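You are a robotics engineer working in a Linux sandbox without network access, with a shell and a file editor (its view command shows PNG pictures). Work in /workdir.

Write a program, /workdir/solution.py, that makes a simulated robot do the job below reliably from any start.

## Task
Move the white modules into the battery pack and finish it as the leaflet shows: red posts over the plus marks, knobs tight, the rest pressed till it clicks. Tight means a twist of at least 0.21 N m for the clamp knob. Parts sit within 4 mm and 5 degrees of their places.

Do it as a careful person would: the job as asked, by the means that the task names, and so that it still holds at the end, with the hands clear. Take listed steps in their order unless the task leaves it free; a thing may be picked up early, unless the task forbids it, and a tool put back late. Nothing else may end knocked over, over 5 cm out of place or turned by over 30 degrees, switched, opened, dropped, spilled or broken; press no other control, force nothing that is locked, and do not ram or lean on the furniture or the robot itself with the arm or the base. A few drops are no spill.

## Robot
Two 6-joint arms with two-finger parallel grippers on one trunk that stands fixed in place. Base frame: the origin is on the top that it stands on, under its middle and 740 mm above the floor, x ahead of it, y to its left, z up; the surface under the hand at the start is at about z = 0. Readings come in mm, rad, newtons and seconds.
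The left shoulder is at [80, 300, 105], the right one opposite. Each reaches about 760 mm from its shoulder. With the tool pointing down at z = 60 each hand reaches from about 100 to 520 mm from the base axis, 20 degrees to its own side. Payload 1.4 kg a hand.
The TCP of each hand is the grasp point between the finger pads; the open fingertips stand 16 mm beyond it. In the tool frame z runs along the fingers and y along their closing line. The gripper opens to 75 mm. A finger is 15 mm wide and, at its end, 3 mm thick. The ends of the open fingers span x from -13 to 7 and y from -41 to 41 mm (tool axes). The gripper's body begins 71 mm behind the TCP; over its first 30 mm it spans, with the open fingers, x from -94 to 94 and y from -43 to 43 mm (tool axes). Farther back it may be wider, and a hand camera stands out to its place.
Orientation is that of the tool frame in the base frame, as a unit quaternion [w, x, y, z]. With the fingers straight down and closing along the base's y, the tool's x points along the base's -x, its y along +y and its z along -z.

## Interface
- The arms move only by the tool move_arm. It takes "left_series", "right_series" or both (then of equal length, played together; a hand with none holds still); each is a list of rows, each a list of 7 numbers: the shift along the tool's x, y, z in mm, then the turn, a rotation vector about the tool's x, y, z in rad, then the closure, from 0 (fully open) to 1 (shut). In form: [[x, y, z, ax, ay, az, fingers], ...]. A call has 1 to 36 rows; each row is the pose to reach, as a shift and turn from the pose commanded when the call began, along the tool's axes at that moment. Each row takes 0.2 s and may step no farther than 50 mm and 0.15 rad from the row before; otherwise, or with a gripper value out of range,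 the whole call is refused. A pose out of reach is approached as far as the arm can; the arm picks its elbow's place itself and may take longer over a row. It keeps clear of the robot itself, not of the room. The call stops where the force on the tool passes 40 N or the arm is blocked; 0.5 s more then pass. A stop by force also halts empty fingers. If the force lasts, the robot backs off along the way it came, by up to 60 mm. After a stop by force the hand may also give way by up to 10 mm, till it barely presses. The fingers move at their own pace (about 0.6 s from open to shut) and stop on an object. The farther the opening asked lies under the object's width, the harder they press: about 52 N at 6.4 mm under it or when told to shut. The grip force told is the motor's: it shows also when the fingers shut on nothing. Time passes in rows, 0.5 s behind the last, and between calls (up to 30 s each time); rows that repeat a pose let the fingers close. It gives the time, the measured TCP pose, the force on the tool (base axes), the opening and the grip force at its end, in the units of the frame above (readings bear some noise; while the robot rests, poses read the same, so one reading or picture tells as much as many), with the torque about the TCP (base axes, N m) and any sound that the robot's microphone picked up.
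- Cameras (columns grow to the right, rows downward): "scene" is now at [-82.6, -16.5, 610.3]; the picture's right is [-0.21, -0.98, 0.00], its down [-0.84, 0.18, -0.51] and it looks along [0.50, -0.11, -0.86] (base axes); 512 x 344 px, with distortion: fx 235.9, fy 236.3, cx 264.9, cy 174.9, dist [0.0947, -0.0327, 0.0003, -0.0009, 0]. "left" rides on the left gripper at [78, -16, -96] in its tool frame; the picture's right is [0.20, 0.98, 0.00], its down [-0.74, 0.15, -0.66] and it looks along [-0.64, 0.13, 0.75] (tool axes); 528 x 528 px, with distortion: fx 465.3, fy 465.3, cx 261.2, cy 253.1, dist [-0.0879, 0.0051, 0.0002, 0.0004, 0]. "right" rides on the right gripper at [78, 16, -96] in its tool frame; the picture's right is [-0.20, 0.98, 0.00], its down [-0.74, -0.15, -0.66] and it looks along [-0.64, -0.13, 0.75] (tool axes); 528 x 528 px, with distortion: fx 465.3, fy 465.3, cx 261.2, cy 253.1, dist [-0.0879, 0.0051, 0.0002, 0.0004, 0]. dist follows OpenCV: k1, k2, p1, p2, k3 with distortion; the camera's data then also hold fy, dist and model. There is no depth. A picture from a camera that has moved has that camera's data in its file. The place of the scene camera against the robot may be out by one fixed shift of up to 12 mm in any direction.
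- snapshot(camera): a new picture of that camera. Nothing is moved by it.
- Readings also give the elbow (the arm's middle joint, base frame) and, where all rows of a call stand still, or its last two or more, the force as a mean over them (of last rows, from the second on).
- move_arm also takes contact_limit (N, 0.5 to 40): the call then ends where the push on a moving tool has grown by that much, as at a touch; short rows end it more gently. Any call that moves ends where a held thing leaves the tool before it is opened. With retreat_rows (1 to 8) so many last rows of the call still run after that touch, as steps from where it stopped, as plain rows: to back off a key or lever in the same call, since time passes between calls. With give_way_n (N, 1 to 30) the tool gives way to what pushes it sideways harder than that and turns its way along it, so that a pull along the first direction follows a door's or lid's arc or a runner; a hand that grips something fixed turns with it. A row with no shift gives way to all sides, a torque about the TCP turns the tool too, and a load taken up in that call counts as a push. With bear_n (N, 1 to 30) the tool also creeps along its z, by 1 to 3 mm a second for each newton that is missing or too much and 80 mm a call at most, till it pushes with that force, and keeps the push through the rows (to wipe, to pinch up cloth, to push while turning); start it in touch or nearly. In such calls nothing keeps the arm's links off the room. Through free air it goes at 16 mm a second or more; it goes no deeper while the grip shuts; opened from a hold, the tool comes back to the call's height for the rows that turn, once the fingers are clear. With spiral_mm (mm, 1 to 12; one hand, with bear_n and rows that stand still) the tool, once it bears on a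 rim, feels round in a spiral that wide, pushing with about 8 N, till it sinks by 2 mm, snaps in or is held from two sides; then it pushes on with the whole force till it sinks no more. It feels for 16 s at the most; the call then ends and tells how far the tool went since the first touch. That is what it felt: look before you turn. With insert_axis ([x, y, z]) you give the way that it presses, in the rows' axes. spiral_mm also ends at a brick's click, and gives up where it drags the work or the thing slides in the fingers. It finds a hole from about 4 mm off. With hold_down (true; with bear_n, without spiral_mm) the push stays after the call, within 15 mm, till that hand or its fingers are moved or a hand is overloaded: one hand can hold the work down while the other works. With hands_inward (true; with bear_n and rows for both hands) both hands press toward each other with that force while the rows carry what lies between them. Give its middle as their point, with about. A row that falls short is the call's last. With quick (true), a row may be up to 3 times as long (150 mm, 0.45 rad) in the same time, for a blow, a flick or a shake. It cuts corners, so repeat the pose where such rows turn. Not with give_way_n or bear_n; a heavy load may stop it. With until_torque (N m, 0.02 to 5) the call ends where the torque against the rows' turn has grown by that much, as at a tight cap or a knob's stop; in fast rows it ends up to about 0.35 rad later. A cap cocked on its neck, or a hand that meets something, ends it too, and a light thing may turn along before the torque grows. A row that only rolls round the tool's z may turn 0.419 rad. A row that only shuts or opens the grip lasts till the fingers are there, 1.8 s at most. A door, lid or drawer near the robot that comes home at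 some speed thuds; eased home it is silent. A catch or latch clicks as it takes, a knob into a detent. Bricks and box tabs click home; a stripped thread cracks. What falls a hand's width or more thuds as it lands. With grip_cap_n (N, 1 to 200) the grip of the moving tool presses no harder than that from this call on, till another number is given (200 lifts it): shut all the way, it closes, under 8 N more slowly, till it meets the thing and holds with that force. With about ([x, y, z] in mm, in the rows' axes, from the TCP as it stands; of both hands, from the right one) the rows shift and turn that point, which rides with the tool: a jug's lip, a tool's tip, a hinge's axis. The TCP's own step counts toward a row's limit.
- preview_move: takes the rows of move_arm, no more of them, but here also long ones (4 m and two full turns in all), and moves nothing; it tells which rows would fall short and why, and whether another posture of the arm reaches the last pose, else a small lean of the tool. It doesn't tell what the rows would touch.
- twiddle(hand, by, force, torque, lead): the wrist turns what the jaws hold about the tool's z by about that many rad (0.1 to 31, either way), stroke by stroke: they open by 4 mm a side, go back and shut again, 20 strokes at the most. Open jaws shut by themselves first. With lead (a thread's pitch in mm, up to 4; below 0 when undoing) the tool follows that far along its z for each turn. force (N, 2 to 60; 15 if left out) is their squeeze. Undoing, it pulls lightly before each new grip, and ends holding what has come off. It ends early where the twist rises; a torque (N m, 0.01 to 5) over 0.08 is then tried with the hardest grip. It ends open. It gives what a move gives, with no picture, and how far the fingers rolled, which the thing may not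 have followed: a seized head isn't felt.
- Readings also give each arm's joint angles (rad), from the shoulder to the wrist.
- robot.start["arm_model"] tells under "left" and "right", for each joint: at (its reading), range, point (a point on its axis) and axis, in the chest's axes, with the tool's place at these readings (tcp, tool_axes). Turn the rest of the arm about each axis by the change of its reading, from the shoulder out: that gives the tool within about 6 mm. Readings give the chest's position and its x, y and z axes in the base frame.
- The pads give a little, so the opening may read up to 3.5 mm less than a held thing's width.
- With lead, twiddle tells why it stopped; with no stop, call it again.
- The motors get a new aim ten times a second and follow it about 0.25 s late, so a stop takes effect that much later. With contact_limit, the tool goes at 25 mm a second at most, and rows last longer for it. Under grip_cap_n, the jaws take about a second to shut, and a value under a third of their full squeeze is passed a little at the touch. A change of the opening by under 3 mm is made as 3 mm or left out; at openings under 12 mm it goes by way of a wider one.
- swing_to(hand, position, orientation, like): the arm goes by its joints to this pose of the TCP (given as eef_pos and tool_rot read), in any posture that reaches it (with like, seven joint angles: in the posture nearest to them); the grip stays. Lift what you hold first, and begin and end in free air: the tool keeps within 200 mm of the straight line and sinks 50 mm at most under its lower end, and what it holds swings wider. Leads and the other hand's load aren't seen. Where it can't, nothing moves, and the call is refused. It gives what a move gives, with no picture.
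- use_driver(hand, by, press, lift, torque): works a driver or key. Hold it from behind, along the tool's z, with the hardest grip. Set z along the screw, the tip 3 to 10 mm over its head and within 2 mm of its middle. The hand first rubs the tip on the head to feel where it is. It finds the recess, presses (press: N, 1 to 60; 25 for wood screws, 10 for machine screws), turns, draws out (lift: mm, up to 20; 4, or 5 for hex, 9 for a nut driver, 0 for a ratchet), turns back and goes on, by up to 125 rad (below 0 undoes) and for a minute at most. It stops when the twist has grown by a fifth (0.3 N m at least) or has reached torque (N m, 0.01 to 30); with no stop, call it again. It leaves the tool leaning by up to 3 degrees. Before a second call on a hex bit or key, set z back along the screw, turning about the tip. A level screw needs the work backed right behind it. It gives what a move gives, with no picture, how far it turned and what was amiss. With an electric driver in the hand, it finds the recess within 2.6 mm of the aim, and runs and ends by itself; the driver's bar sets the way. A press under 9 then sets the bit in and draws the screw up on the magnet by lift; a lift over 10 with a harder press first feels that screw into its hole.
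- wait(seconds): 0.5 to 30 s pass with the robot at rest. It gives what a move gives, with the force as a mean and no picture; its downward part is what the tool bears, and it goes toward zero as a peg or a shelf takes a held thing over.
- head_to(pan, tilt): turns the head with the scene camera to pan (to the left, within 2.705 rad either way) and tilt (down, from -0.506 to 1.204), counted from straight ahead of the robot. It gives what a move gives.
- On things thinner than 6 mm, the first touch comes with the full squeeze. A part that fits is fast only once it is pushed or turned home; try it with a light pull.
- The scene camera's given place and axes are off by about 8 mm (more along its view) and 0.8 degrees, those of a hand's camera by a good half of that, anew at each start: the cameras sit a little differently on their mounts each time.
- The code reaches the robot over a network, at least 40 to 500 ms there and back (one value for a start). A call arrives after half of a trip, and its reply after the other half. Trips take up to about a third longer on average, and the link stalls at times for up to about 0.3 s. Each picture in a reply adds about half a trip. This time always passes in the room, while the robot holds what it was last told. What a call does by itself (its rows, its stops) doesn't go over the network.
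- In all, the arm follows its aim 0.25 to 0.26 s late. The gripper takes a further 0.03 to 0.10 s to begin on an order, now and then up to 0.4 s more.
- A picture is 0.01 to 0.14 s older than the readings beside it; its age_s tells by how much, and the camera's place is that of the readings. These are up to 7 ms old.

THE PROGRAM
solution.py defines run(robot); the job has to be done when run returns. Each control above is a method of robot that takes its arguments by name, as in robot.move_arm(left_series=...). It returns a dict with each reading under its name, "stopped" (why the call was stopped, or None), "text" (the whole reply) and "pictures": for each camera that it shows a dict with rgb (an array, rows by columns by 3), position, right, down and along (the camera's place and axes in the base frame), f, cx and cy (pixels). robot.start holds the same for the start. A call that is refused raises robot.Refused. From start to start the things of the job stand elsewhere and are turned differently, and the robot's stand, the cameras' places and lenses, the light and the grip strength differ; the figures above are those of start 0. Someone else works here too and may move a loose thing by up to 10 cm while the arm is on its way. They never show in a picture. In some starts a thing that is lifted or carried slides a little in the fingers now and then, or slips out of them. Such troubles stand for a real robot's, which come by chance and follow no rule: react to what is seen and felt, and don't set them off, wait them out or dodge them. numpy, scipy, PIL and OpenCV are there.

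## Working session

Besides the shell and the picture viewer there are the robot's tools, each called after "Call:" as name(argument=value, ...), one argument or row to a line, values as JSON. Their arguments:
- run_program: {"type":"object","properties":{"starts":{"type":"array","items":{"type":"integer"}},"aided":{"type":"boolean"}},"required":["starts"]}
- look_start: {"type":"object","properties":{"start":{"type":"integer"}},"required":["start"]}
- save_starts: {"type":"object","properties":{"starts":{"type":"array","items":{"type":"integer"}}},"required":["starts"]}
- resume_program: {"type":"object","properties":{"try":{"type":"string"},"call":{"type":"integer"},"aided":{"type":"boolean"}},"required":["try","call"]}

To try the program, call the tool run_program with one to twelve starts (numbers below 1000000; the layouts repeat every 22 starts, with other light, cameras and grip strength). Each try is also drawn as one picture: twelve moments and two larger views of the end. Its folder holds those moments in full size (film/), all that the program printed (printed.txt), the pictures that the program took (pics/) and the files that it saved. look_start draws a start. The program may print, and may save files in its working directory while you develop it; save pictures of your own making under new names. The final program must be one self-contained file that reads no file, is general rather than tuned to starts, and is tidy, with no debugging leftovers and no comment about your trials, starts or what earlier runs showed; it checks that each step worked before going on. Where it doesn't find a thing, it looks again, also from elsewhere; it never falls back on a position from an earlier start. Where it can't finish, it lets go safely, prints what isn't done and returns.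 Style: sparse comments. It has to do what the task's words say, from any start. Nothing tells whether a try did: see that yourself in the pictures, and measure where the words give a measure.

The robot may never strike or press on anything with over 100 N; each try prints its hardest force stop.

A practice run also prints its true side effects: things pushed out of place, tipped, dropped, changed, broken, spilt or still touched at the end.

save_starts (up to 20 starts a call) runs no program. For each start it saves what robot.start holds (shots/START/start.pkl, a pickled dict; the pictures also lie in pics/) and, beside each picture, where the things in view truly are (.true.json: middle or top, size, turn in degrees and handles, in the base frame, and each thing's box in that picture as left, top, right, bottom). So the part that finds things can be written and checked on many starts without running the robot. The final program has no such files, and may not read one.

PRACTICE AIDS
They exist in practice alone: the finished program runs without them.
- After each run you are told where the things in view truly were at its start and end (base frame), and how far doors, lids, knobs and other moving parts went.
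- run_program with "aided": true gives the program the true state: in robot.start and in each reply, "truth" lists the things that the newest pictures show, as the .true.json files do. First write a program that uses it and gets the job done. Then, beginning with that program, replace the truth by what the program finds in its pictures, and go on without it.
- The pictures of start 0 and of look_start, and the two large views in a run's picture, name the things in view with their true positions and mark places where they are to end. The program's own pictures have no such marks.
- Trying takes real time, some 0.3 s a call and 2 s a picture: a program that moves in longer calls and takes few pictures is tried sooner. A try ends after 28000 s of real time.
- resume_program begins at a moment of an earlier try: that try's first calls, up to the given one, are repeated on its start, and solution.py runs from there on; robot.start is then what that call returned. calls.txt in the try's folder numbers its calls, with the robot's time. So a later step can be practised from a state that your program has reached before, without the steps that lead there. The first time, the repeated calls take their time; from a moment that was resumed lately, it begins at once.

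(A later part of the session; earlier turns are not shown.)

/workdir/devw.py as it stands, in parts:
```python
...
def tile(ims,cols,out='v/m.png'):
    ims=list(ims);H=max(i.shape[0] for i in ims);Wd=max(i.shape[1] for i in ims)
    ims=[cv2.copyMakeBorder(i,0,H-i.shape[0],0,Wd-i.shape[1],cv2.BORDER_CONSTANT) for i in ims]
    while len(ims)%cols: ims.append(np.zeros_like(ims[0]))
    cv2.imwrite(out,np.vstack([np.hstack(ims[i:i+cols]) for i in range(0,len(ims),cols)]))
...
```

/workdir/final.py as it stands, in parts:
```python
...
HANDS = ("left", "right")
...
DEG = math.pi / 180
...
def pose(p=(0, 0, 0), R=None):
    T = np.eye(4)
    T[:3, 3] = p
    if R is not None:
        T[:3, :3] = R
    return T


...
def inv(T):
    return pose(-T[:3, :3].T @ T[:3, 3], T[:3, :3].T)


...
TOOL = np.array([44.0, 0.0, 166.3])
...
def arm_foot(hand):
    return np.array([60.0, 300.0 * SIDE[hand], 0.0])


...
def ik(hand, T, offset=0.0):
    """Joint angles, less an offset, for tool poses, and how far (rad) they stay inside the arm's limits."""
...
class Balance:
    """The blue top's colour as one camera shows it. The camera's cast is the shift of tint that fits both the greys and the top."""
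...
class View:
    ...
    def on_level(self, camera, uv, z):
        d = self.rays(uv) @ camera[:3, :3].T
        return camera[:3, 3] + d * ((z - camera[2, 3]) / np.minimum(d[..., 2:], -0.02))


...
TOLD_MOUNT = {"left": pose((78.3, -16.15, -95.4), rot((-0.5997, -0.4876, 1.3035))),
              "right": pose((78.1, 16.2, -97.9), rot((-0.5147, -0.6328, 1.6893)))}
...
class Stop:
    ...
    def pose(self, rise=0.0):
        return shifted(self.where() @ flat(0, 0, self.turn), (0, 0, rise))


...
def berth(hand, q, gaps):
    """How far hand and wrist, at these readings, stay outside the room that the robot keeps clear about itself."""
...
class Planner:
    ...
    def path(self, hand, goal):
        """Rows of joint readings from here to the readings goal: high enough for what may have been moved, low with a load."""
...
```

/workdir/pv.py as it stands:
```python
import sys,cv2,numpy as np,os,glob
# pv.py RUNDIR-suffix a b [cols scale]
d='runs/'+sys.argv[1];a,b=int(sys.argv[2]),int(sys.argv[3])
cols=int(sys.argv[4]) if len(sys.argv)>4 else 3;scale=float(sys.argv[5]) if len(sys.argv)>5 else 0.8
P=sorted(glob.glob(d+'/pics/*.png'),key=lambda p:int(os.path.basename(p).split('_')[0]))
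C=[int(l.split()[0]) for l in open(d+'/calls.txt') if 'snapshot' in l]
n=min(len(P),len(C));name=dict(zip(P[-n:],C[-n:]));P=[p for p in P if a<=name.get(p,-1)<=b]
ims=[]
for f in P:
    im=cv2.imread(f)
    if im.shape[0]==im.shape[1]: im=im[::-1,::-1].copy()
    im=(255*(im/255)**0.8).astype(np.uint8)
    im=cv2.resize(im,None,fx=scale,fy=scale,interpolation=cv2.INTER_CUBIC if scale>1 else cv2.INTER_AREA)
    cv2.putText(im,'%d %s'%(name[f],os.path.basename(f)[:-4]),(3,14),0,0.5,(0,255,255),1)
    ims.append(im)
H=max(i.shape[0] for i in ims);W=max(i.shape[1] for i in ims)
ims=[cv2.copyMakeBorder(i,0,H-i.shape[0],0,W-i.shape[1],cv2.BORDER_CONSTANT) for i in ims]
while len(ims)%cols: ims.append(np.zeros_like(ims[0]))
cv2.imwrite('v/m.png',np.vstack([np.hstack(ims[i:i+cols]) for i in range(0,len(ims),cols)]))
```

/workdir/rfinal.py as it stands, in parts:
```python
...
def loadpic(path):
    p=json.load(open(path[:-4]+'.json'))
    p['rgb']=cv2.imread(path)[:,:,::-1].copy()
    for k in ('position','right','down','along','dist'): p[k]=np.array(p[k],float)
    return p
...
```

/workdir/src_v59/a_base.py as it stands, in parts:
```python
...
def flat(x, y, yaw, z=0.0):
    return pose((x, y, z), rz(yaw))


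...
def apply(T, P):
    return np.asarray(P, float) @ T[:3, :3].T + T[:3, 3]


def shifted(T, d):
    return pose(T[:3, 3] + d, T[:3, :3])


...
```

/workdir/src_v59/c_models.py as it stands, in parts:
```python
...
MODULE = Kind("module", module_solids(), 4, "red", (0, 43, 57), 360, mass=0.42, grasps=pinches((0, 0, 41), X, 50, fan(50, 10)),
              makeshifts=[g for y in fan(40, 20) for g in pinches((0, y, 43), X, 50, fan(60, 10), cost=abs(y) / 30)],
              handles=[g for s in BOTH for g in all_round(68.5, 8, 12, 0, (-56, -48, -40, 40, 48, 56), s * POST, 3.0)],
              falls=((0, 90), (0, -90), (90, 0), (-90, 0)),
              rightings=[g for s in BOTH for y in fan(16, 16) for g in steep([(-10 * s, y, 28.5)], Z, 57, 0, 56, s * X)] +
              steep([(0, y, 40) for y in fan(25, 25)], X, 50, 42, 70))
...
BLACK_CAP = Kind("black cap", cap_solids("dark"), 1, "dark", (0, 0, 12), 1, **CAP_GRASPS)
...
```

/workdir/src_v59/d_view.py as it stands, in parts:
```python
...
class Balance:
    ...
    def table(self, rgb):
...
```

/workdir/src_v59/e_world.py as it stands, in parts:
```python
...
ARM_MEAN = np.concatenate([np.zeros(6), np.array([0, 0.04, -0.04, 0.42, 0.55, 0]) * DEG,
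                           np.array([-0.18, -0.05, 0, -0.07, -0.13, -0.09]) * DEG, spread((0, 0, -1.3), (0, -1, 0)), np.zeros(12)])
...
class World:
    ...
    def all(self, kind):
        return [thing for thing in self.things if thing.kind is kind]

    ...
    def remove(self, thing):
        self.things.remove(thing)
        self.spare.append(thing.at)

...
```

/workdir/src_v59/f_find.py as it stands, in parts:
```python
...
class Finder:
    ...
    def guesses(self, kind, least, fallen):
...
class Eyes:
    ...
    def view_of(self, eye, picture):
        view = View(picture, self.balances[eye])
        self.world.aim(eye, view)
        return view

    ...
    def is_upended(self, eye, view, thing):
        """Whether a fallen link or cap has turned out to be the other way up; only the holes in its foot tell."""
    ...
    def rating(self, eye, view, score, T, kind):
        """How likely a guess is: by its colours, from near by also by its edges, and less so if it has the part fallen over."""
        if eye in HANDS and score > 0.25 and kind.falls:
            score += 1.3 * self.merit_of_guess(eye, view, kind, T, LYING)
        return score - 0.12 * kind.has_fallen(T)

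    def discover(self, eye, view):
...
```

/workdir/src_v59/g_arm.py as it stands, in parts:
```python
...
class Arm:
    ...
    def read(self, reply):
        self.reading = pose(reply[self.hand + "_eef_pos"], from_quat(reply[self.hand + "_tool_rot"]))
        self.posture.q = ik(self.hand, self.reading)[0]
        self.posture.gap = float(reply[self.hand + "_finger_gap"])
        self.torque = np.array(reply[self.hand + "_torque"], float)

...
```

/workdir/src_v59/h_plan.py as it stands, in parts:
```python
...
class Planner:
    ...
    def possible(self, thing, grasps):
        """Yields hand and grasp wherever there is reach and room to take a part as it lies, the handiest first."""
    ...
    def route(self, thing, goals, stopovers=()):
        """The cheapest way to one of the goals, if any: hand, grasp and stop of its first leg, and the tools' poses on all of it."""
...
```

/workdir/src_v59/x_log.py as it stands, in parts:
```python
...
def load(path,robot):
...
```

View /workdir/runs/061_start183/film.png

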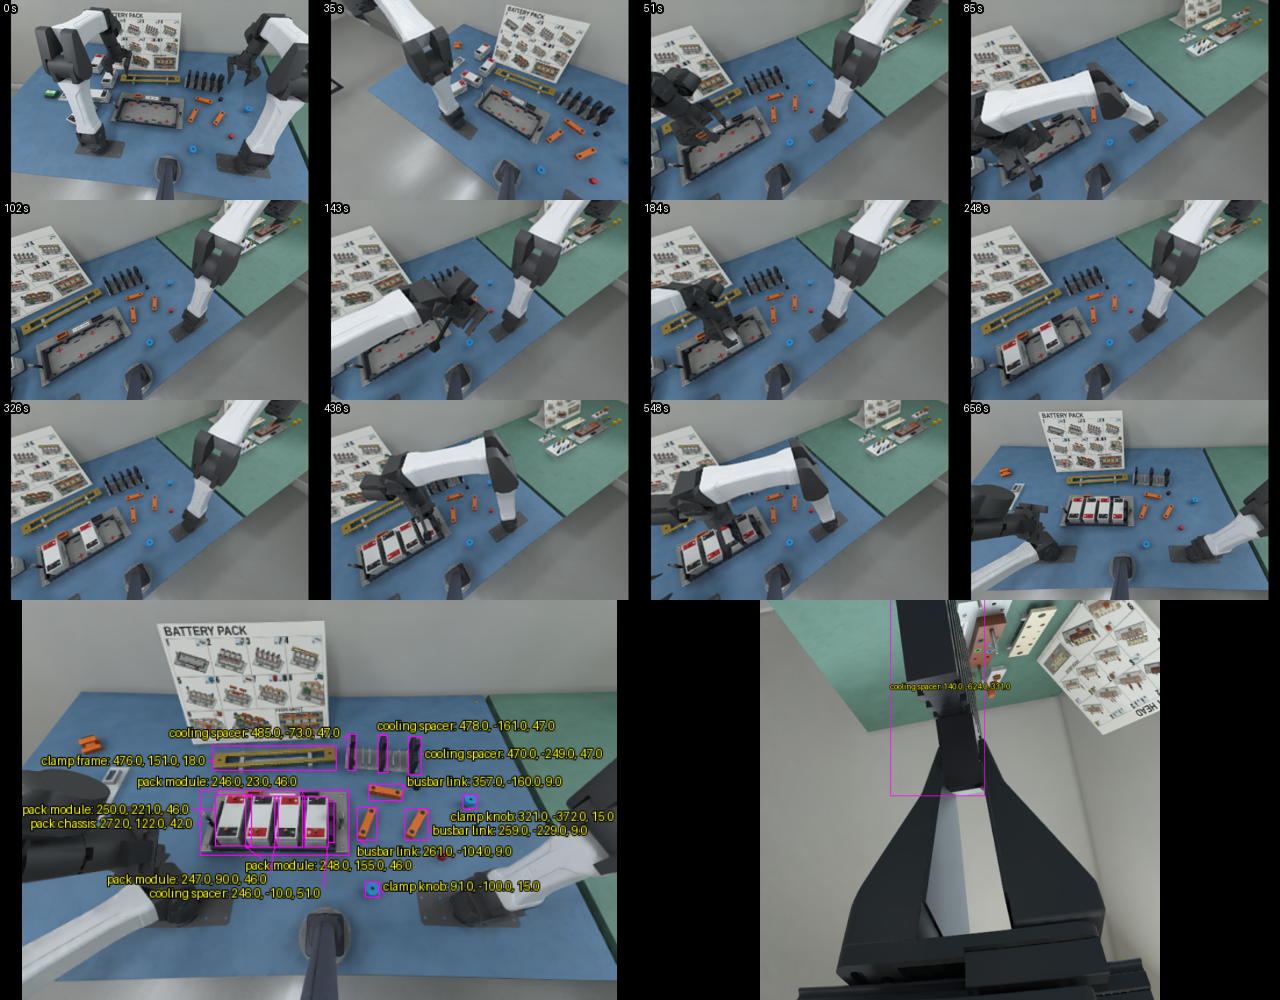

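View /workdir/runs/061_start184/film.png

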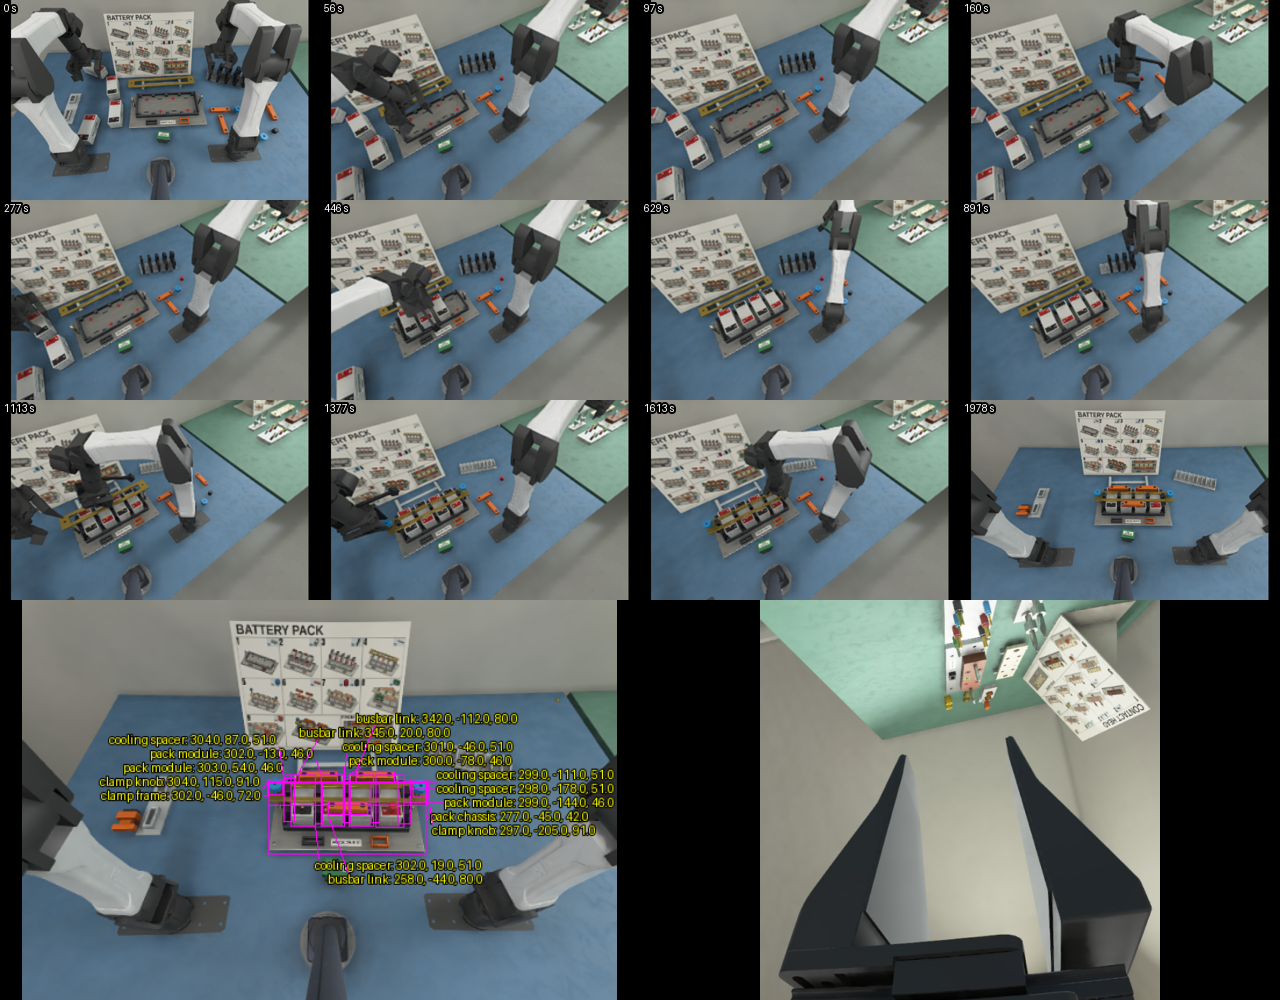

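```bash
cd /workdir && export OMP_NUM_THREADS=1 OPENBLAS_NUM_THREADS=1 && cat > t120.py <<'E'
import sys,glob,os,json
from final import *
np.set_printoptions(precision=1,suppress=True,linewidth=170)
d='runs/'+sys.argv[1];a,b=int(sys.argv[2]),int(sys.argv[3])
P=sorted(glob.glob(d+'/pics/*.png'),key=lambda p:int(os.path.basename(p).split('_')[0]))
C=[int(l.split()[0]) for l in open(d+'/calls.txt') if 'snapshot' in l]
for c,p in zip(C,P[-len(C):]):
    if a<=c<=b:
        j=json.load(open(p[:-4]+'.json'));eye=p[:-4].split('_')[-1]
        T=pose(j['position'],np.column_stack([j['right'],j['down'],j['along']]))
        if eye in HANDS:
            tool=T@inv(TOLD_MOUNT[eye]);q,m=ik(eye,tool)
            look=T[:3,3]-T[:3,2]*T[2,3]/T[2,2]
            print(c,eye,'tool',tool[:3,3],'q',q/DEG,'margin %.2f'%m,'berth',berth(eye,q[None],30),'looks at',look[:2])
        else: print(c,eye)
E
python t120.py 061_start183 186 230; echo; python t120.py 061_start184 600 700; python pv.py 061_start184 600 700 8 0.37
```

```text
186 right tool [ 478.1 -111.9  117.7] q [27.9 23.6 80.2 47.8 17.3 28.5] margin 0.43 berth [218.3] looks at [ 877.9 -205.6]
188 right tool [240.7  66.4 174.5] q [69.7 20.2 70.4 73.3 27.9 66.2] margin 0.26 berth [137.3] looks at [777.3   8.3]
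190 right tool [240.9  67.1 161.2] q [69.7 19.  75.3 68.7 27.7 65.1] margin 0.34 berth [130.4] looks at [745.5  22. ]
196 right tool [243.4  65.7 162.4] q [69.3 18.7 75.5 68.5 27.6 64.4] margin 0.34 berth [131.8] looks at [755.2  21.8]
197 left tool [141.9 245.4 181.1] q [ 151.8  -49.7  129.6  140.3  -17.2 -109.2] margin -0.91 berth [-30.] looks at [ 305.6 -615.3]
201 right tool [233.7  66.1 162.9] q [70.3 23.1 68.4 77.2 27.6 70.8] margin 0.19 berth [134.8] looks at [686.2 -15.1]
202 left tool [141.9 245.  181.1] q [ 155.9  -49.9  129.4  139.6  -19.9 -105.8] margin -0.90 berth [-35.2] looks at [ 303.8 -616.5]
206 right tool [233.9  67.9 161.1] q [70.  21.2 71.6 73.8 26.8 71.3] margin 0.25 berth [135.6] looks at [669.4  -8.1]
207 left tool [141.8 244.8 181.2] q [ 158.   -50.   129.3  139.2  -21.3 -104.1] margin -0.89 berth [-34.7] looks at [ 302.7 -618.4]
212 right tool [234.   63.3 163.1] q [70.3 21.6 70.6 75.5 27.9 69.8] margin 0.22 berth [131.9] looks at [700.9 -12.9]
213 left tool [141.6 244.7 181.3] q [ 154.1  -49.8  129.4  140.   -18.9 -107.3] margin -0.91 berth [-33.7] looks at [ 302.6 -621.5]
217 right tool [234.4  65.5 160.5] q [70.8 19.3 74.9 71.3 29.  71.3] margin 0.29 berth [130.5] looks at [727.7 -16.7]
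218 left tool [141.6 244.6 181.2] q [ 155.6  -49.9  129.4  139.7  -19.8 -106.1] margin -0.90 berth [-35.1] looks at [ 302.3 -622.3]
224 right tool [234.   65.7 162. ] q [71.2 20.9 72.3 73.7 30.  70.4] margin 0.25 berth [129.2] looks at [757.2 -17.7]
225 left tool [141.4 244.4 181.3] q [ 160.8  -50.1  129.1  138.6  -23.2 -101.7] margin -0.88 berth [-30.4] looks at [ 301.8 -625.2]

602 right tool [ 258.3 -297.4   45.1] q [ -4.1 -15.6 135.2  60.1 -20.3 -96.2] margin 0.38 berth [86.1] looks at [ 271.5 -207.4]
604 right tool [ 345.7 -109.1  123.9] q [ 30.8   9.1  94.4  64.5 -18.8 -60. ] margin 0.41 berth [197.1] looks at [375.2 142.2]
606 right tool [ 344.9 -108.   111.8] q [ 31.    9.3  96.9  62.  -18.9 -60. ] margin 0.45 berth [197.9] looks at [370.5 119.1]
616 right tool [ 344.2 -120.9  130.4] q [ 29.3   7.8  94.3  66.6 -18.9 -62. ] margin 0.37 berth [195.5] looks at [373.7 140.4]
618 right tool [ 208.2 -289.4   65.8] q [  3.2  12.4 116.9  79.9  -1.5  -2.7] margin 0.14 berth [34.9] looks at [ 225.9 -294.6]
620 right tool [ 190.4 -290.3   35. ] q [  3.3  12.7 124.9  72.   -1.5  -2.7] margin 0.28 berth [24.7] looks at [ 201.6 -293.3]
622 right tool [ 181.6 -290.8   21.8] q [  3.2  12.9 128.4  68.4  -1.5  -2.8] margin 0.34 berth [15.3] looks at [ 190.1 -292.7]
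626 right tool [ 184.2 -290.    41.1] q [  3.4  10.2 126.   72.9  -1.6  -2.7] margin 0.26 berth [20.2] looks at [ 197.  -293.3]
629 right tool [ 199.9 -369.4   51.7] q [-65.2  -6.4 138.9  64.5 -24.2  47.9] margin 0.41 berth [39.3] looks at [ 188.4 -379.8]
631 right tool [ 198.9 -367.6   28.2] q [-64.8  -3.2 142.2  58.1 -23.8  47.7] margin 0.52 berth [32.9] looks at [ 191.3 -374.8]
637 right tool [ 208.5 -355.3   68.4] q [-25.2 -25.2 135.8  69.6  10.4  90.6] margin 0.32 berth [51.2] looks at [ 154.8 -429.9]
639 right tool [ 206.6 -360.2   41.2] q [-27.2 -24.5 141.7  62.1  10.3  88.7] margin 0.45 berth [46.9] looks at [ 173. -407.]
641 right tool [ 204.1 -363.1   25.9] q [-28.6 -23.5 144.8  58.   10.2  87.8] margin 0.52 berth [45.8] looks at [ 181.2 -394.2]
644 right tool [ 205.7 -362.8   46.3] q [-28.1 -24.7 140.6  63.3  10.3  88. ] margin 0.43 berth [47.1] looks at [ 168.1 -414.8]
647 right tool [346.9  24.9 126.9] q [ 49.4  36.7  54.4  79.2  -8.1 -43.7] margin 0.15 berth [157.4] looks at [367.2 202.5]
649 right tool [346.2  25.9 115.2] q [ 49.6  36.   58.4  75.9  -8.1 -43.7] margin 0.21 berth [167.] looks at [364.7 188.3]
658 right tool [345.2  19.6 134.8] q [ 49.2  33.9  57.2  78.   -8.1 -44.1] margin 0.17 berth [161.8] looks at [368.9 214.8]
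661 right tool [ 297.1 -447.1   72.7] q [-38.3   7.  108.9  62.3   0.4  48.3] margin 0.45 berth [172.1] looks at [ 288.4 -518.5]
663 right tool [ 295.5 -444.2   43.1] q [-38.    8.8 113.9  56.1   0.4  48.1] margin 0.56 berth [170.2] looks at [ 290.1 -488.3]
665 right tool [ 294.5 -445.3   26.7] q [-38.3   9.9 116.5  52.2   0.4  47.8] margin 0.62 berth [165.6] looks at [ 291.  -474.8]
669 right tool [ 294.8 -446.1   46.4] q [-38.3   8.4 113.5  56.7   0.6  47.8] margin 0.55 berth [170.2] looks at [ 289.  -493.6]
671 right tool [ 252.1 -140.6  126.3] q [ 33.5   1.9 102.4  74.5  -1.7  30.5] margin 0.24 berth [129.9] looks at [ 366.3 -153.5]
673 right tool [ 253.6 -141.7  113.6] q [ 33.4   1.9 105.1  71.5  -1.1  30.6] margin 0.29 berth [130.4] looks at [ 358.5 -154.5]
680 right tool [ 255.1 -141.1  132.7] q [ 33.4   1.8 100.9  75.5  -1.   30.5] margin 0.22 berth [130.7] looks at [ 378.5 -155.5]
682 right tool [ 123.2 -460.4  145.8] q [-66.  -13.8 111.7  80.2   1.4  -4.6] margin 0.14 berth [45.8] looks at [ 161.6 -597.5]
684 right tool [ 122.4 -460.   145.9] q [-66.2 -14.  111.8  80.2   1.3  -4.6] margin 0.14 berth [45.5] looks at [ 160.8 -597.7]
686 right tool [ 121.8 -459.7  146.2] q [-66.3 -14.1 111.8  80.3   1.4  -4.6] margin 0.13 berth [45.3] looks at [ 159.9 -597.8]
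688 right tool [ 121.7 -458.8  146.6] q [-66.4 -14.1 111.7  80.6   1.2  -4.6] margin 0.13 berth [45.1] looks at [ 159.7 -596.1]
```

View /workdir/v/m.png

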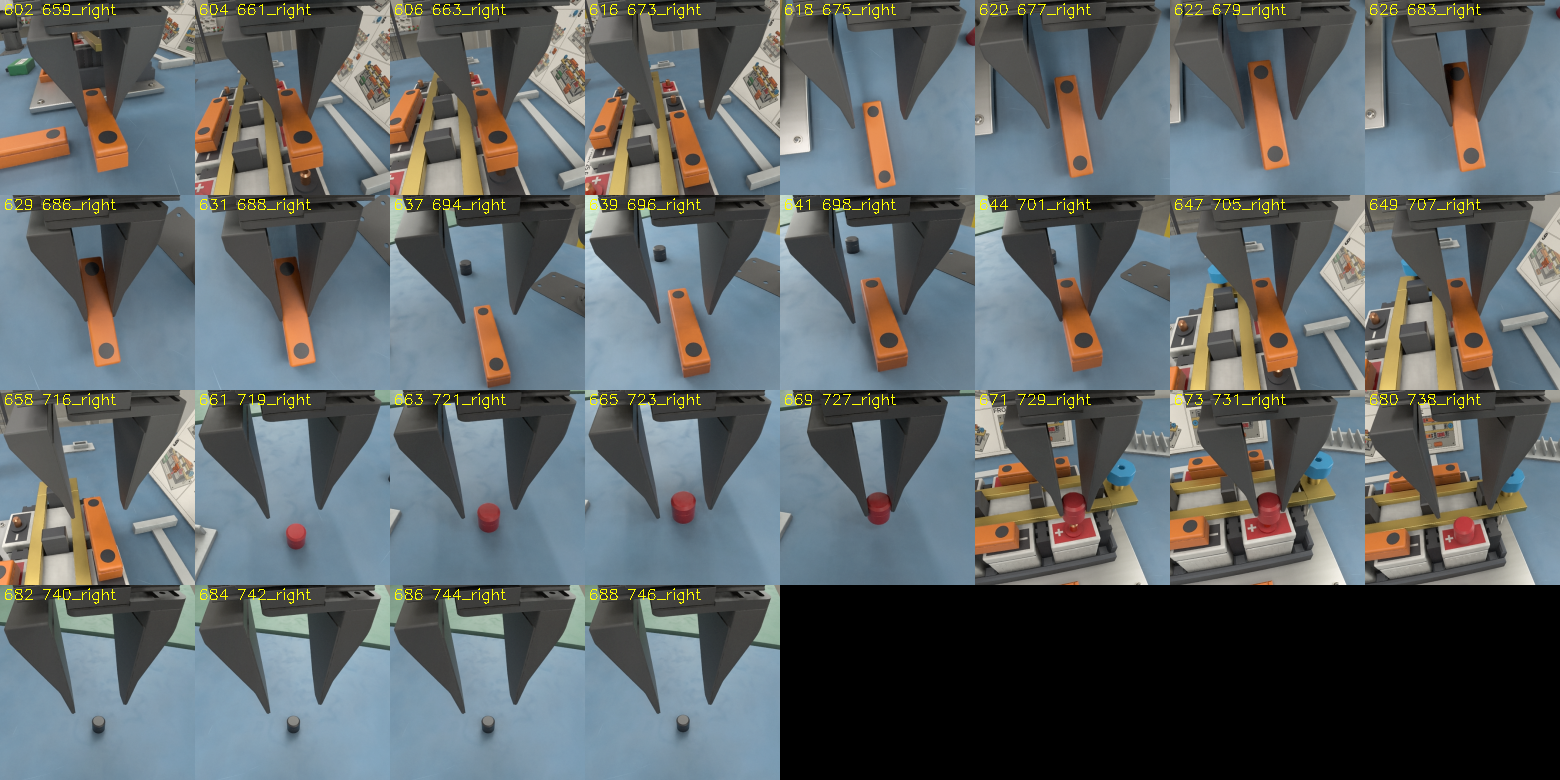

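```bash
cd /workdir && export OMP_NUM_THREADS=1 OPENBLAS_NUM_THREADS=1 && tail -12 runs/061_start184/calls.txt | tr '\n' ';'; echo; grep -n -A8 "pick black cap" runs/058_start162/dbg.txt | head -40; grep -B3 "pick black cap" runs/058_start162/dbg.txt; cat > t121.py <<'E'
import sys,glob,os,json
from final import *
np.set_printoptions(precision=1,suppress=True,linewidth=170)
R=[]
for p in glob.glob('runs/05[78]_*/pics/*.json')+glob.glob('runs/06*/pics/*.json'):
    eye=p[:-5].split('_')[-1]
    if eye in HANDS and 'true' not in p:
        j=json.load(open(p));T=pose(j['position'],np.column_stack([j['right'],j['down'],j['along']]))@inv(TOLD_MOUNT[eye])
        R.append((np.hypot(*(T[:3,3]-T[:3,:3]@TOOL-arm_foot(eye))[:2]),T[2,3],p))
R.sort();print(len(R),np.percentile([r[0] for r in R],[0.1,0.3,1,3,10]))
for r in R[:40]: print('%.0f z %.0f %s'%r)
E
python t121.py
python - <<'E'
import sys;sys.path.insert(0,'/workdir')
from final import *
import json,glob
for f in ('740_right','698_right'):
    p=json.load(open('runs/061_start184/pics/%s.json'%f));p['rgb']=cv2.imread('runs/061_start184/pics/%s.png'%f)[:,:,::-1].copy()
    v=View(p,Balance());uv={'740_right':(528-98/0.37,528-(724-585)/0.37),'698_right':(528-(853-780)/0.37,528-(244-195)/0.37)}[f]
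    print(f,v.on_level(v.told,np.array(uv),12))
E
```

```text
679 1955.1 s move_arm;680 1955.3 s snapshot;681 1962.5 s move_arm;682 1962.6 s snapshot;683 1965.9 s move_arm;684 1966.0 s snapshot;685 1969.3 s move_arm;686 1969.4 s snapshot;687 1972.7 s move_arm;688 1972.9 s snapshot;689 1976.7 s move_arm;690 1978.2 s head_to;
259:630 pick black cap right lean 12 gap 40 [ 138.7 -497.7   -0. ] 
260-637 at grasp [-0.9 0.1 -0.3 | -0.1 0.0 0.2] gap 18.6 20
261-639 ---
262-639 put black cap [-99.  -43.   70.3] lean 12 [260.5  56.8  69.9]
263-647 KEYS {'heard': 'snap'}
264-647 over [-0.8 -0.5 14.9 | -0.1 0.0 -0.0] down [-0.3 1.2 0.7 | 0.2 0.0 0.0] ['snap']
265-651 ---
266-651 costs [11.2]
267-651 pick cell monitor right lean 0 gap 75 [116.4 -11.1  10.6] 
626 press 8 [ 256.  -140.4   95.9] ['snap']
630 ---
630 costs [0.1]
630 pick black cap right lean 12 gap 40 [ 138.7 -497.7   -0. ] 
9603 [ 51.6  96.  135.9 167.1 212.8]
1 z 181 runs/061_start183/pics/253_left.json
1 z 181 runs/061_start183/pics/241_left.json
1 z 181 runs/061_start183/pics/260_left.json
1 z 181 runs/061_start183/pics/248_left.json
1 z 181 runs/061_start183/pics/236_left.json
1 z 181 runs/061_start183/pics/231_left.json
32 z 191 runs/057_start146/pics/760_right.json
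36 z 152 runs/060_start170/pics/016_left.json
36 z 191 runs/060_start178/pics/871_left.json
49 z 160 runs/060_start173/pics/925_left.json
53 z 145 runs/061_start182/pics/294_left.json
63 z 222 runs/058_start165/pics/922_left.json
71 z 151 runs/058_start163/pics/247_left.json
71 z 157 runs/058_start162/pics/071_right.json
73 z 188 runs/058_start163/pics/383_left.json
80 z 231 runs/060_start171/pics/892_right.json
83 z 202 runs/058_start158/pics/270_left.json
85 z 126 runs/057_start156/pics/809_right.json
85 z 281 runs/061_start185/pics/281_left.json
86 z 138 runs/057_start156/pics/695_right.json
87 z 287 runs/058_start157/pics/277_left.json
88 z 184 runs/058_start165/pics/016_left.json
88 z 231 runs/057_start150/pics/386_left.json
89 z 152 runs/057_start155/pics/045_left.json
91 z 233 runs/058_start157/pics/877_right.json
91 z 282 runs/060_start179/pics/287_left.json
91 z 282 runs/060_start179/pics/277_left.json
94 z 183 runs/061_start181/pics/016_left.json
95 z 239 runs/060_start179/pics/884_right.json
96 z 146 runs/058_start159/pics/064_left.json
96 z 141 runs/058_start167/pics/070_right.json
97 z 145 runs/057_start151/pics/920_left.json
97 z 189 runs/061_start189/pics/295_left.json
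99 z 188 runs/058_start162/pics/026_right.json
100 z 151 runs/058_start158/pics/068_right.json
101 z 151 runs/058_start166/pics/073_right.json
102 z 148 runs/058_start163/pics/046_right.json
102 z 148 runs/060_start170/pics/077_right.json
102 z 149 runs/060_start170/pics/046_right.json
103 z 153 runs/060_start173/pics/016_left.json
740_right [ 137.21935041 -512.26284836   12.        ]
698_right [ 143.15835719 -503.19351802   12.        ]
```

```bash
cd /workdir && export OMP_NUM_THREADS=1 OPENBLAS_NUM_THREADS=1 && cat > t122.py <<'E'
import sys,time
exec(open('devw.py').read())
class Rb:
    class Refused(Exception): pass
def fresh(): return load('runs/058_start162/ck_630.pkl',Rb())
def trial(name,change):
    job=fresh();cap=job.world.all(BLACK_CAP)[0];change(job,cap);t=time.time()
    r=job.route(cap,job.steps[6]);print(name,r and (round(r.cost,1),r.hand),'%.1fs'%(time.time()-t))
trial('as is',lambda j,c:0)
def up(yaw):
    def f(j,c): c.T=flat(139,-498,yaw)@BLACK_CAP.falls[1];c.fallen=True
    return f
for y in (0,0.8,1.6,2.4): trial('upside %.1f'%y,up(y))
def low(z):
    def f(j,c): c.T=shifted(c.T,(0,0,z))
    return f
for z in (-6,-10,-14): trial('z %d'%z,low(z))
def nomod(j,c):
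    for m in j.world.all(MODULE): j.world.remove(m)
try: trial('nomod',nomod)
except Exception as e: print('nomod',repr(e))
d='runs/061_start184'
P=sorted(glob.glob(d+'/pics/*.png'),key=lambda p:int(os.path.basename(p).split('_')[0]))
C=[int(l.split()[0]) for l in open(d+'/calls.txt') if 'snapshot' in l];ims=[]
for c,p in zip(C,P[-len(C):]):
    j=json.load(open(p[:-4]+'.json'));T=pose(j['position'],np.column_stack([j['right'],j['down'],j['along']]))
    Q=apply(inv(T),(139,-498,10));uv=Q[:2]/Q[2]*j['f']+(j['cx'],j['cy'])
    if Q[2]>50 and Q[2]<(1100 if 'scene' in p else 620) and 0<uv[0]<520 and 0<uv[1]<(344 if 'scene' in p else 528):
        im=cv2.imread(p);s=60 if 'scene' in p else 200
        im=cv2.resize(cv2.getRectSubPix(im,(s,s),tuple(map(float,uv))),(190,190));im=im if 'scene' in p else im[::-1,::-1].copy()
        cv2.putText(im,'%d %s %.0f'%(c,p[:-4].split('_')[-1],Q[2]),(3,14),0,0.5,(0,255,255),1);ims.append(im)
tile(ims,8)
E
python t122.py
```

```text
as is (0.1, 'right') 0.1s
upside 0.0 None 0.9s
upside 0.8 None 0.8s
upside 1.6 None 0.9s
upside 2.4 None 0.9s
z -6 (0.6, 'right') 0.2s
z -10 None 0.5s
z -14 None 0.5s
nomod AxisError(1, 1, None)
```

View /workdir/v/m.png

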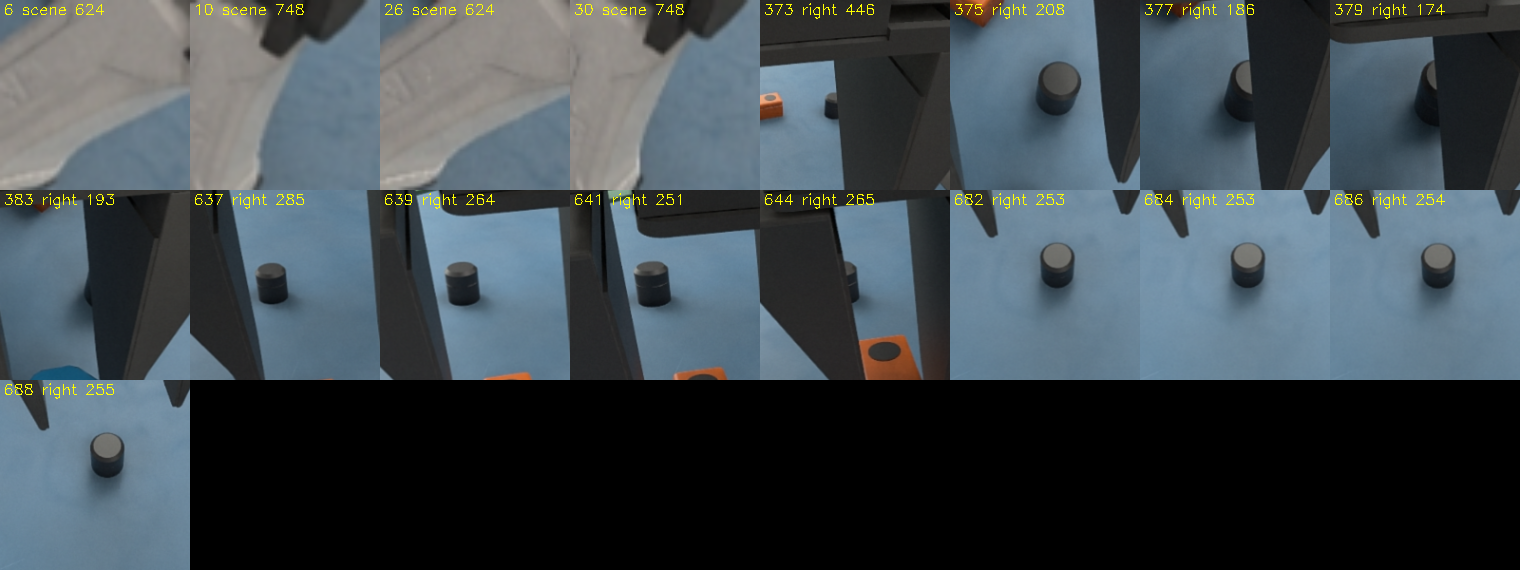

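```bash
cd /workdir && export OMP_NUM_THREADS=1 OPENBLAS_NUM_THREADS=1 && cat > t123.py <<'E'
import sys,time
exec(open('devw.py').read())
class Rb:
    class Refused(Exception): pass
def fresh(): return load('runs/058_start162/ck_630.pkl',Rb())
job=fresh();cap=job.world.all(BLACK_CAP)[0];cap.T=flat(139,-498,0)@BLACK_CAP.falls[1];cap.fallen=True
pl=job.planner
def leans(gs): return sorted({round(math.acos(np.clip(-g.T[2,2],-1,1))/DEG) for g in gs})
print('grasps',leans(BLACK_CAP.grasps),'rightings',leans(BLACK_CAP.rightings),'makeshifts',leans(BLACK_CAP.makeshifts))
gs=BLACK_CAP.grasps+BLACK_CAP.rightings
print('pick upside',[(h,leans([g])[0]) for h,g in pl.possible(cap,gs)])
for yaw in (0,1,2):
    cap.T=flat(300,-350,yaw)@BLACK_CAP.falls[0]
    print('lying',sorted({leans([g])[0] for h,g in pl.possible(cap,gs)}),job.route(cap,job.steps[6]) is not None)
for xy in ((139,-498),(300,-350),(350,-450)):
    cap.T=flat(*xy,0)@BLACK_CAP.falls[1];r=job.route(cap,job.steps[6]);print(xy,r and r.cost)
# what the pictures of 184 give
d='runs/061_start184'
P=sorted(glob.glob(d+'/pics/*.png'),key=lambda p:int(os.path.basename(p).split('_')[0]))
C=[int(l.split()[0]) for l in open(d+'/calls.txt') if 'snapshot' in l];pic=dict(zip(C,P[-len(C):]))
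for c in (373,375,377,637,639,682):
    job=fresh();E=job.eyes;W=job.world;W.remove(W.all(BLACK_CAP)[0]);E.lost={BLACK_CAP};E.balances['right']=Balance()
    W.x[W.at['right']]=ARM_MEAN
    for k in [k for k in C if 'right' in pic[k]][:14]: E.balances['right'].table(loadpic(pic[k])['rgb'])
    W.arms['right'].gap=48
    v=E.view_of('right',loadpic(pic[c]));f=Finder(W,E.ground,'right',v)
    G=f.guesses(BLACK_CAP,0.15,True)
    print(c,[(round(s,2),round(E.rating('right',v,s,T,BLACK_CAP),2),round(T[2,2],1),apply(T,BLACK_CAP.shape.middle)[:2].round()) for s,T in G][:6])
    new=E.discover('right',v)
    for t in new: print('   ->',t,t.T[:3,3],'up %.2f'%t.T[2,2],t.fallen,'upended',E.is_upended('right',v,t),t.votes)
E
python t123.py
```

```text
grasps [0, 12, 24, 36] rightings [41, 48, 55, 62, 69, 76, 83, 90, 97, 104, 111, 118, 125, 132, 139, 146, 153, 160, 167, 174] makeshifts [44, 52]
pick upside [('right', 174), ('right', 174), ('right', 174), ('right', 174), ('right', 167), ('right', 167), ('right', 167), ('right', 160), ('right', 160), ('right', 160), ('right', 153), ('right', 153), ('right', 153), ('right', 167), ('right', 146), ('right', 146), ('right', 146), ('right', 139), ('right', 139), ('right', 139), ('right', 132), ('right', 160)]
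lying [62, 69, 76, 83, 90, 97, 104, 111, 118, 125, 132] True
lying [69, 76, 83, 90, 97, 104, 111, 118, 125, 132] True
lying [90, 97, 104, 111] True
(139, -498) None
(300, -350) None
(350, -450) None
373 []
perched black cap 0.39 [ 293.35 -167.6   100.46] [-0.94  0.33 -0.01] []
375 [(0.72, np.float64(1.67), np.float64(1.0), array([ 137., -505.])), (0.64, np.float64(1.02), np.float64(0.0), array([ 138., -504.])), (0.72, np.float64(1.55), np.float64(-1.0), array([ 137., -504.])), (0.31, np.float64(0.61), np.float64(1.0), array([  78., -403.])), (0.34, np.float64(0.73), np.float64(0.0), array([  78., -402.])), (0.3, np.float64(0.71), np.float64(-1.0), array([  77., -404.]))]
holes facing 0.90 light 0.97 tint 0.02 0.04 votes 0.90
   -> black cap [ 137.19 -504.95   -0.02] up 1.00 False upended False 0.8971561029432593
377 [(0.35, np.float64(1.26), np.float64(1.0), array([ 138., -504.])), (0.34, np.float64(0.8), np.float64(0.0), array([ 137., -502.])), (0.34, np.float64(1.15), np.float64(-1.0), array([ 137., -502.])), (0.35, np.float64(0.69), np.float64(1.0), array([  72., -403.])), (0.4, np.float64(0.71), np.float64(0.0), array([  72., -401.])), (0.32, np.float64(0.69), np.float64(-1.0), array([  72., -403.]))]
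   -> black cap [ 137.09 -504.92   -0.02] up 1.00 False upended False 0
637 [(0.68, np.float64(1.69), np.float64(1.0), array([ 146., -506.])), (0.65, np.float64(1.42), np.float64(0.0), array([ 145., -506.])), (0.67, np.float64(1.57), np.float64(-1.0), array([ 147., -503.])), (0.17, 0.05, np.float64(0.0), array([ 187., -400.])), (0.33, np.float64(0.73), np.float64(1.0), array([ 211., -418.])), (0.32, np.float64(0.56), np.float64(0.0), array([ 212., -416.]))]
holes facing 0.49 light 0.95 tint 0.03 0.08 votes 0.49
   -> black cap [ 145.27 -505.72   -0.01] up 1.00 False upended False 0.4870073267795253
639 [(0.62, np.float64(1.6), np.float64(1.0), array([ 144., -506.])), (0.61, np.float64(1.33), np.float64(0.0), array([ 144., -506.])), (0.61, np.float64(1.46), np.float64(-1.0), array([ 146., -503.])), (0.29, np.float64(0.62), np.float64(1.0), array([ 219., -400.])), (0.28, np.float64(0.44), np.float64(0.0), array([ 218., -401.])), (0.28, np.float64(0.5), np.float64(-1.0), array([ 220., -399.]))]
holes facing 0.42 light 0.90 tint 0.02 0.09 votes 0.42
   -> black cap [ 144.05 -506.03   -0.01] up 1.00 False upended False 0.4184723026269431
682 [(0.47, np.float64(1.38), np.float64(1.0), array([ 138., -513.])), (0.44, np.float64(0.99), np.float64(0.0), array([ 136., -512.])), (0.47, np.float64(1.3), np.float64(-1.0), array([ 137., -512.])), (0.32, np.float64(0.7), np.float64(1.0), array([ 201., -543.])), (0.34, np.float64(0.71), np.float64(0.0), array([ 200., -542.])), (0.33, np.float64(0.68), np.float64(-1.0), array([ 200., -541.]))]
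holes facing 0.86 light 0.99 tint 0.02 0.03 votes 0.86
   -> black cap [ 137.39 -512.54   -0.  ] up 1.00 False upended False 0.8578386987685178
```

```bash
cd /workdir; wc -l src/*.py; grep -n "def ik" -A45 src/a_base.py
```

```text
   219 src/a_base.py
   185 src/b_shapes.py
   250 src/c_models.py
   215 src/d_view.py
   290 src/e_world.py
   460 src/f_find.py
   210 src/g_arm.py
   356 src/h_plan.py
   132 src/i_cell.py
   263 src/j_job.py
   345 src/k_work.py
    90 src/x_log.py
    20 src/x_run.py
     9 src/z_final.py
  3044 total
180:def ik(hand, T, offset=0.0):
181-    """Joint angles, less an offset, for tool poses, and how far (rad) they stay inside the arm's limits."""
182-    R = T[..., :3, :3]
183-    x, y, z = np.moveaxis(T[..., :3, 3] - R @ TOOL - arm_foot(hand), -1, 0)
184-    pan = np.arctan2(y, x)
185-    c, s = np.cos(pan)[..., None], np.sin(pan)[..., None]
186-    ahead, aside = c * R[..., 0, :] + s * R[..., 1, :], c * R[..., 1, :] - s * R[..., 0, :]
187-    pitch = np.arctan2(ahead[..., 2], R[..., 2, 2]) % (2 * math.pi)
188-    r, h = np.hypot(x, y) - 20 - WRIST * np.sin(pitch), z - 105 - WRIST * np.cos(pitch)
189-    span = (r * r + h * h - UPPER ** 2 - FORE ** 2) / (2 * UPPER * FORE)
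190-    bend = np.arccos(np.clip(span, -1, 1))
191-    shoulder = np.arctan2(r, h) - np.arctan2(FORE * np.sin(bend), UPPER + FORE * np.cos(bend))
192-    elbow = bend + FORE_BEND
193-    q = np.stack([pan, shoulder, elbow, pitch - shoulder - elbow, -np.arcsin(np.clip(aside[..., 2], -1, 1)),
194-                  np.arctan2(aside[..., 0], aside[..., 1])], -1) - offset
195-    stretch = 0.5 * (bend - 0.3) - np.maximum(span - 1, 0)
196-    return q, np.minimum(np.minimum(q - Q_LOW, Q_HIGH - q).min(-1), stretch)
197-
198-
199-def within_limits(q, spare=0.0):
200-    return np.clip(q, np.where(np.arange(6) == 2, LEAST_ELBOW, Q_LOW) + spare, Q_HIGH - spare)
201-
202-
203-def reach(hand, T):
204-    """Joint angles for a tool pose; where it is out of reach, the tool leans so that its fingers still get there."""
205-    q, weights = ik(hand, T)[0], np.repeat([1.0, 50.0], 3)
206-    for _ in range(0 if np.array_equal(q, within_limits(q, 0.02)) else 8):
207-        free, q = np.ones(6, bool), within_limits(q, 0.02)
208-        frames = chain(hand, q)
209-        for _ in range(3):
210-            J = weights[:, None] * jacobian(frames) * free
211-            step = np.linalg.solve(J.T @ J + 100 * np.eye(6), J.T @ (weights * difference(T, frames[-1])))
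212-            free &= np.abs(within_limits(q + 1e-3 * step, 0.02) - q) > 5e-4 * np.abs(step)
213-        q = q + np.clip(step, -0.15, 0.15)
214-    return within_limits(q, 0.02)
215-
216-
217-def down(yaw, lean=0.0):
218-    """Tool axes for fingers pointing down, the camera behind them looking toward yaw, the tips leaning that way."""
219-    return rz(yaw) @ ry(math.pi - lean)
```

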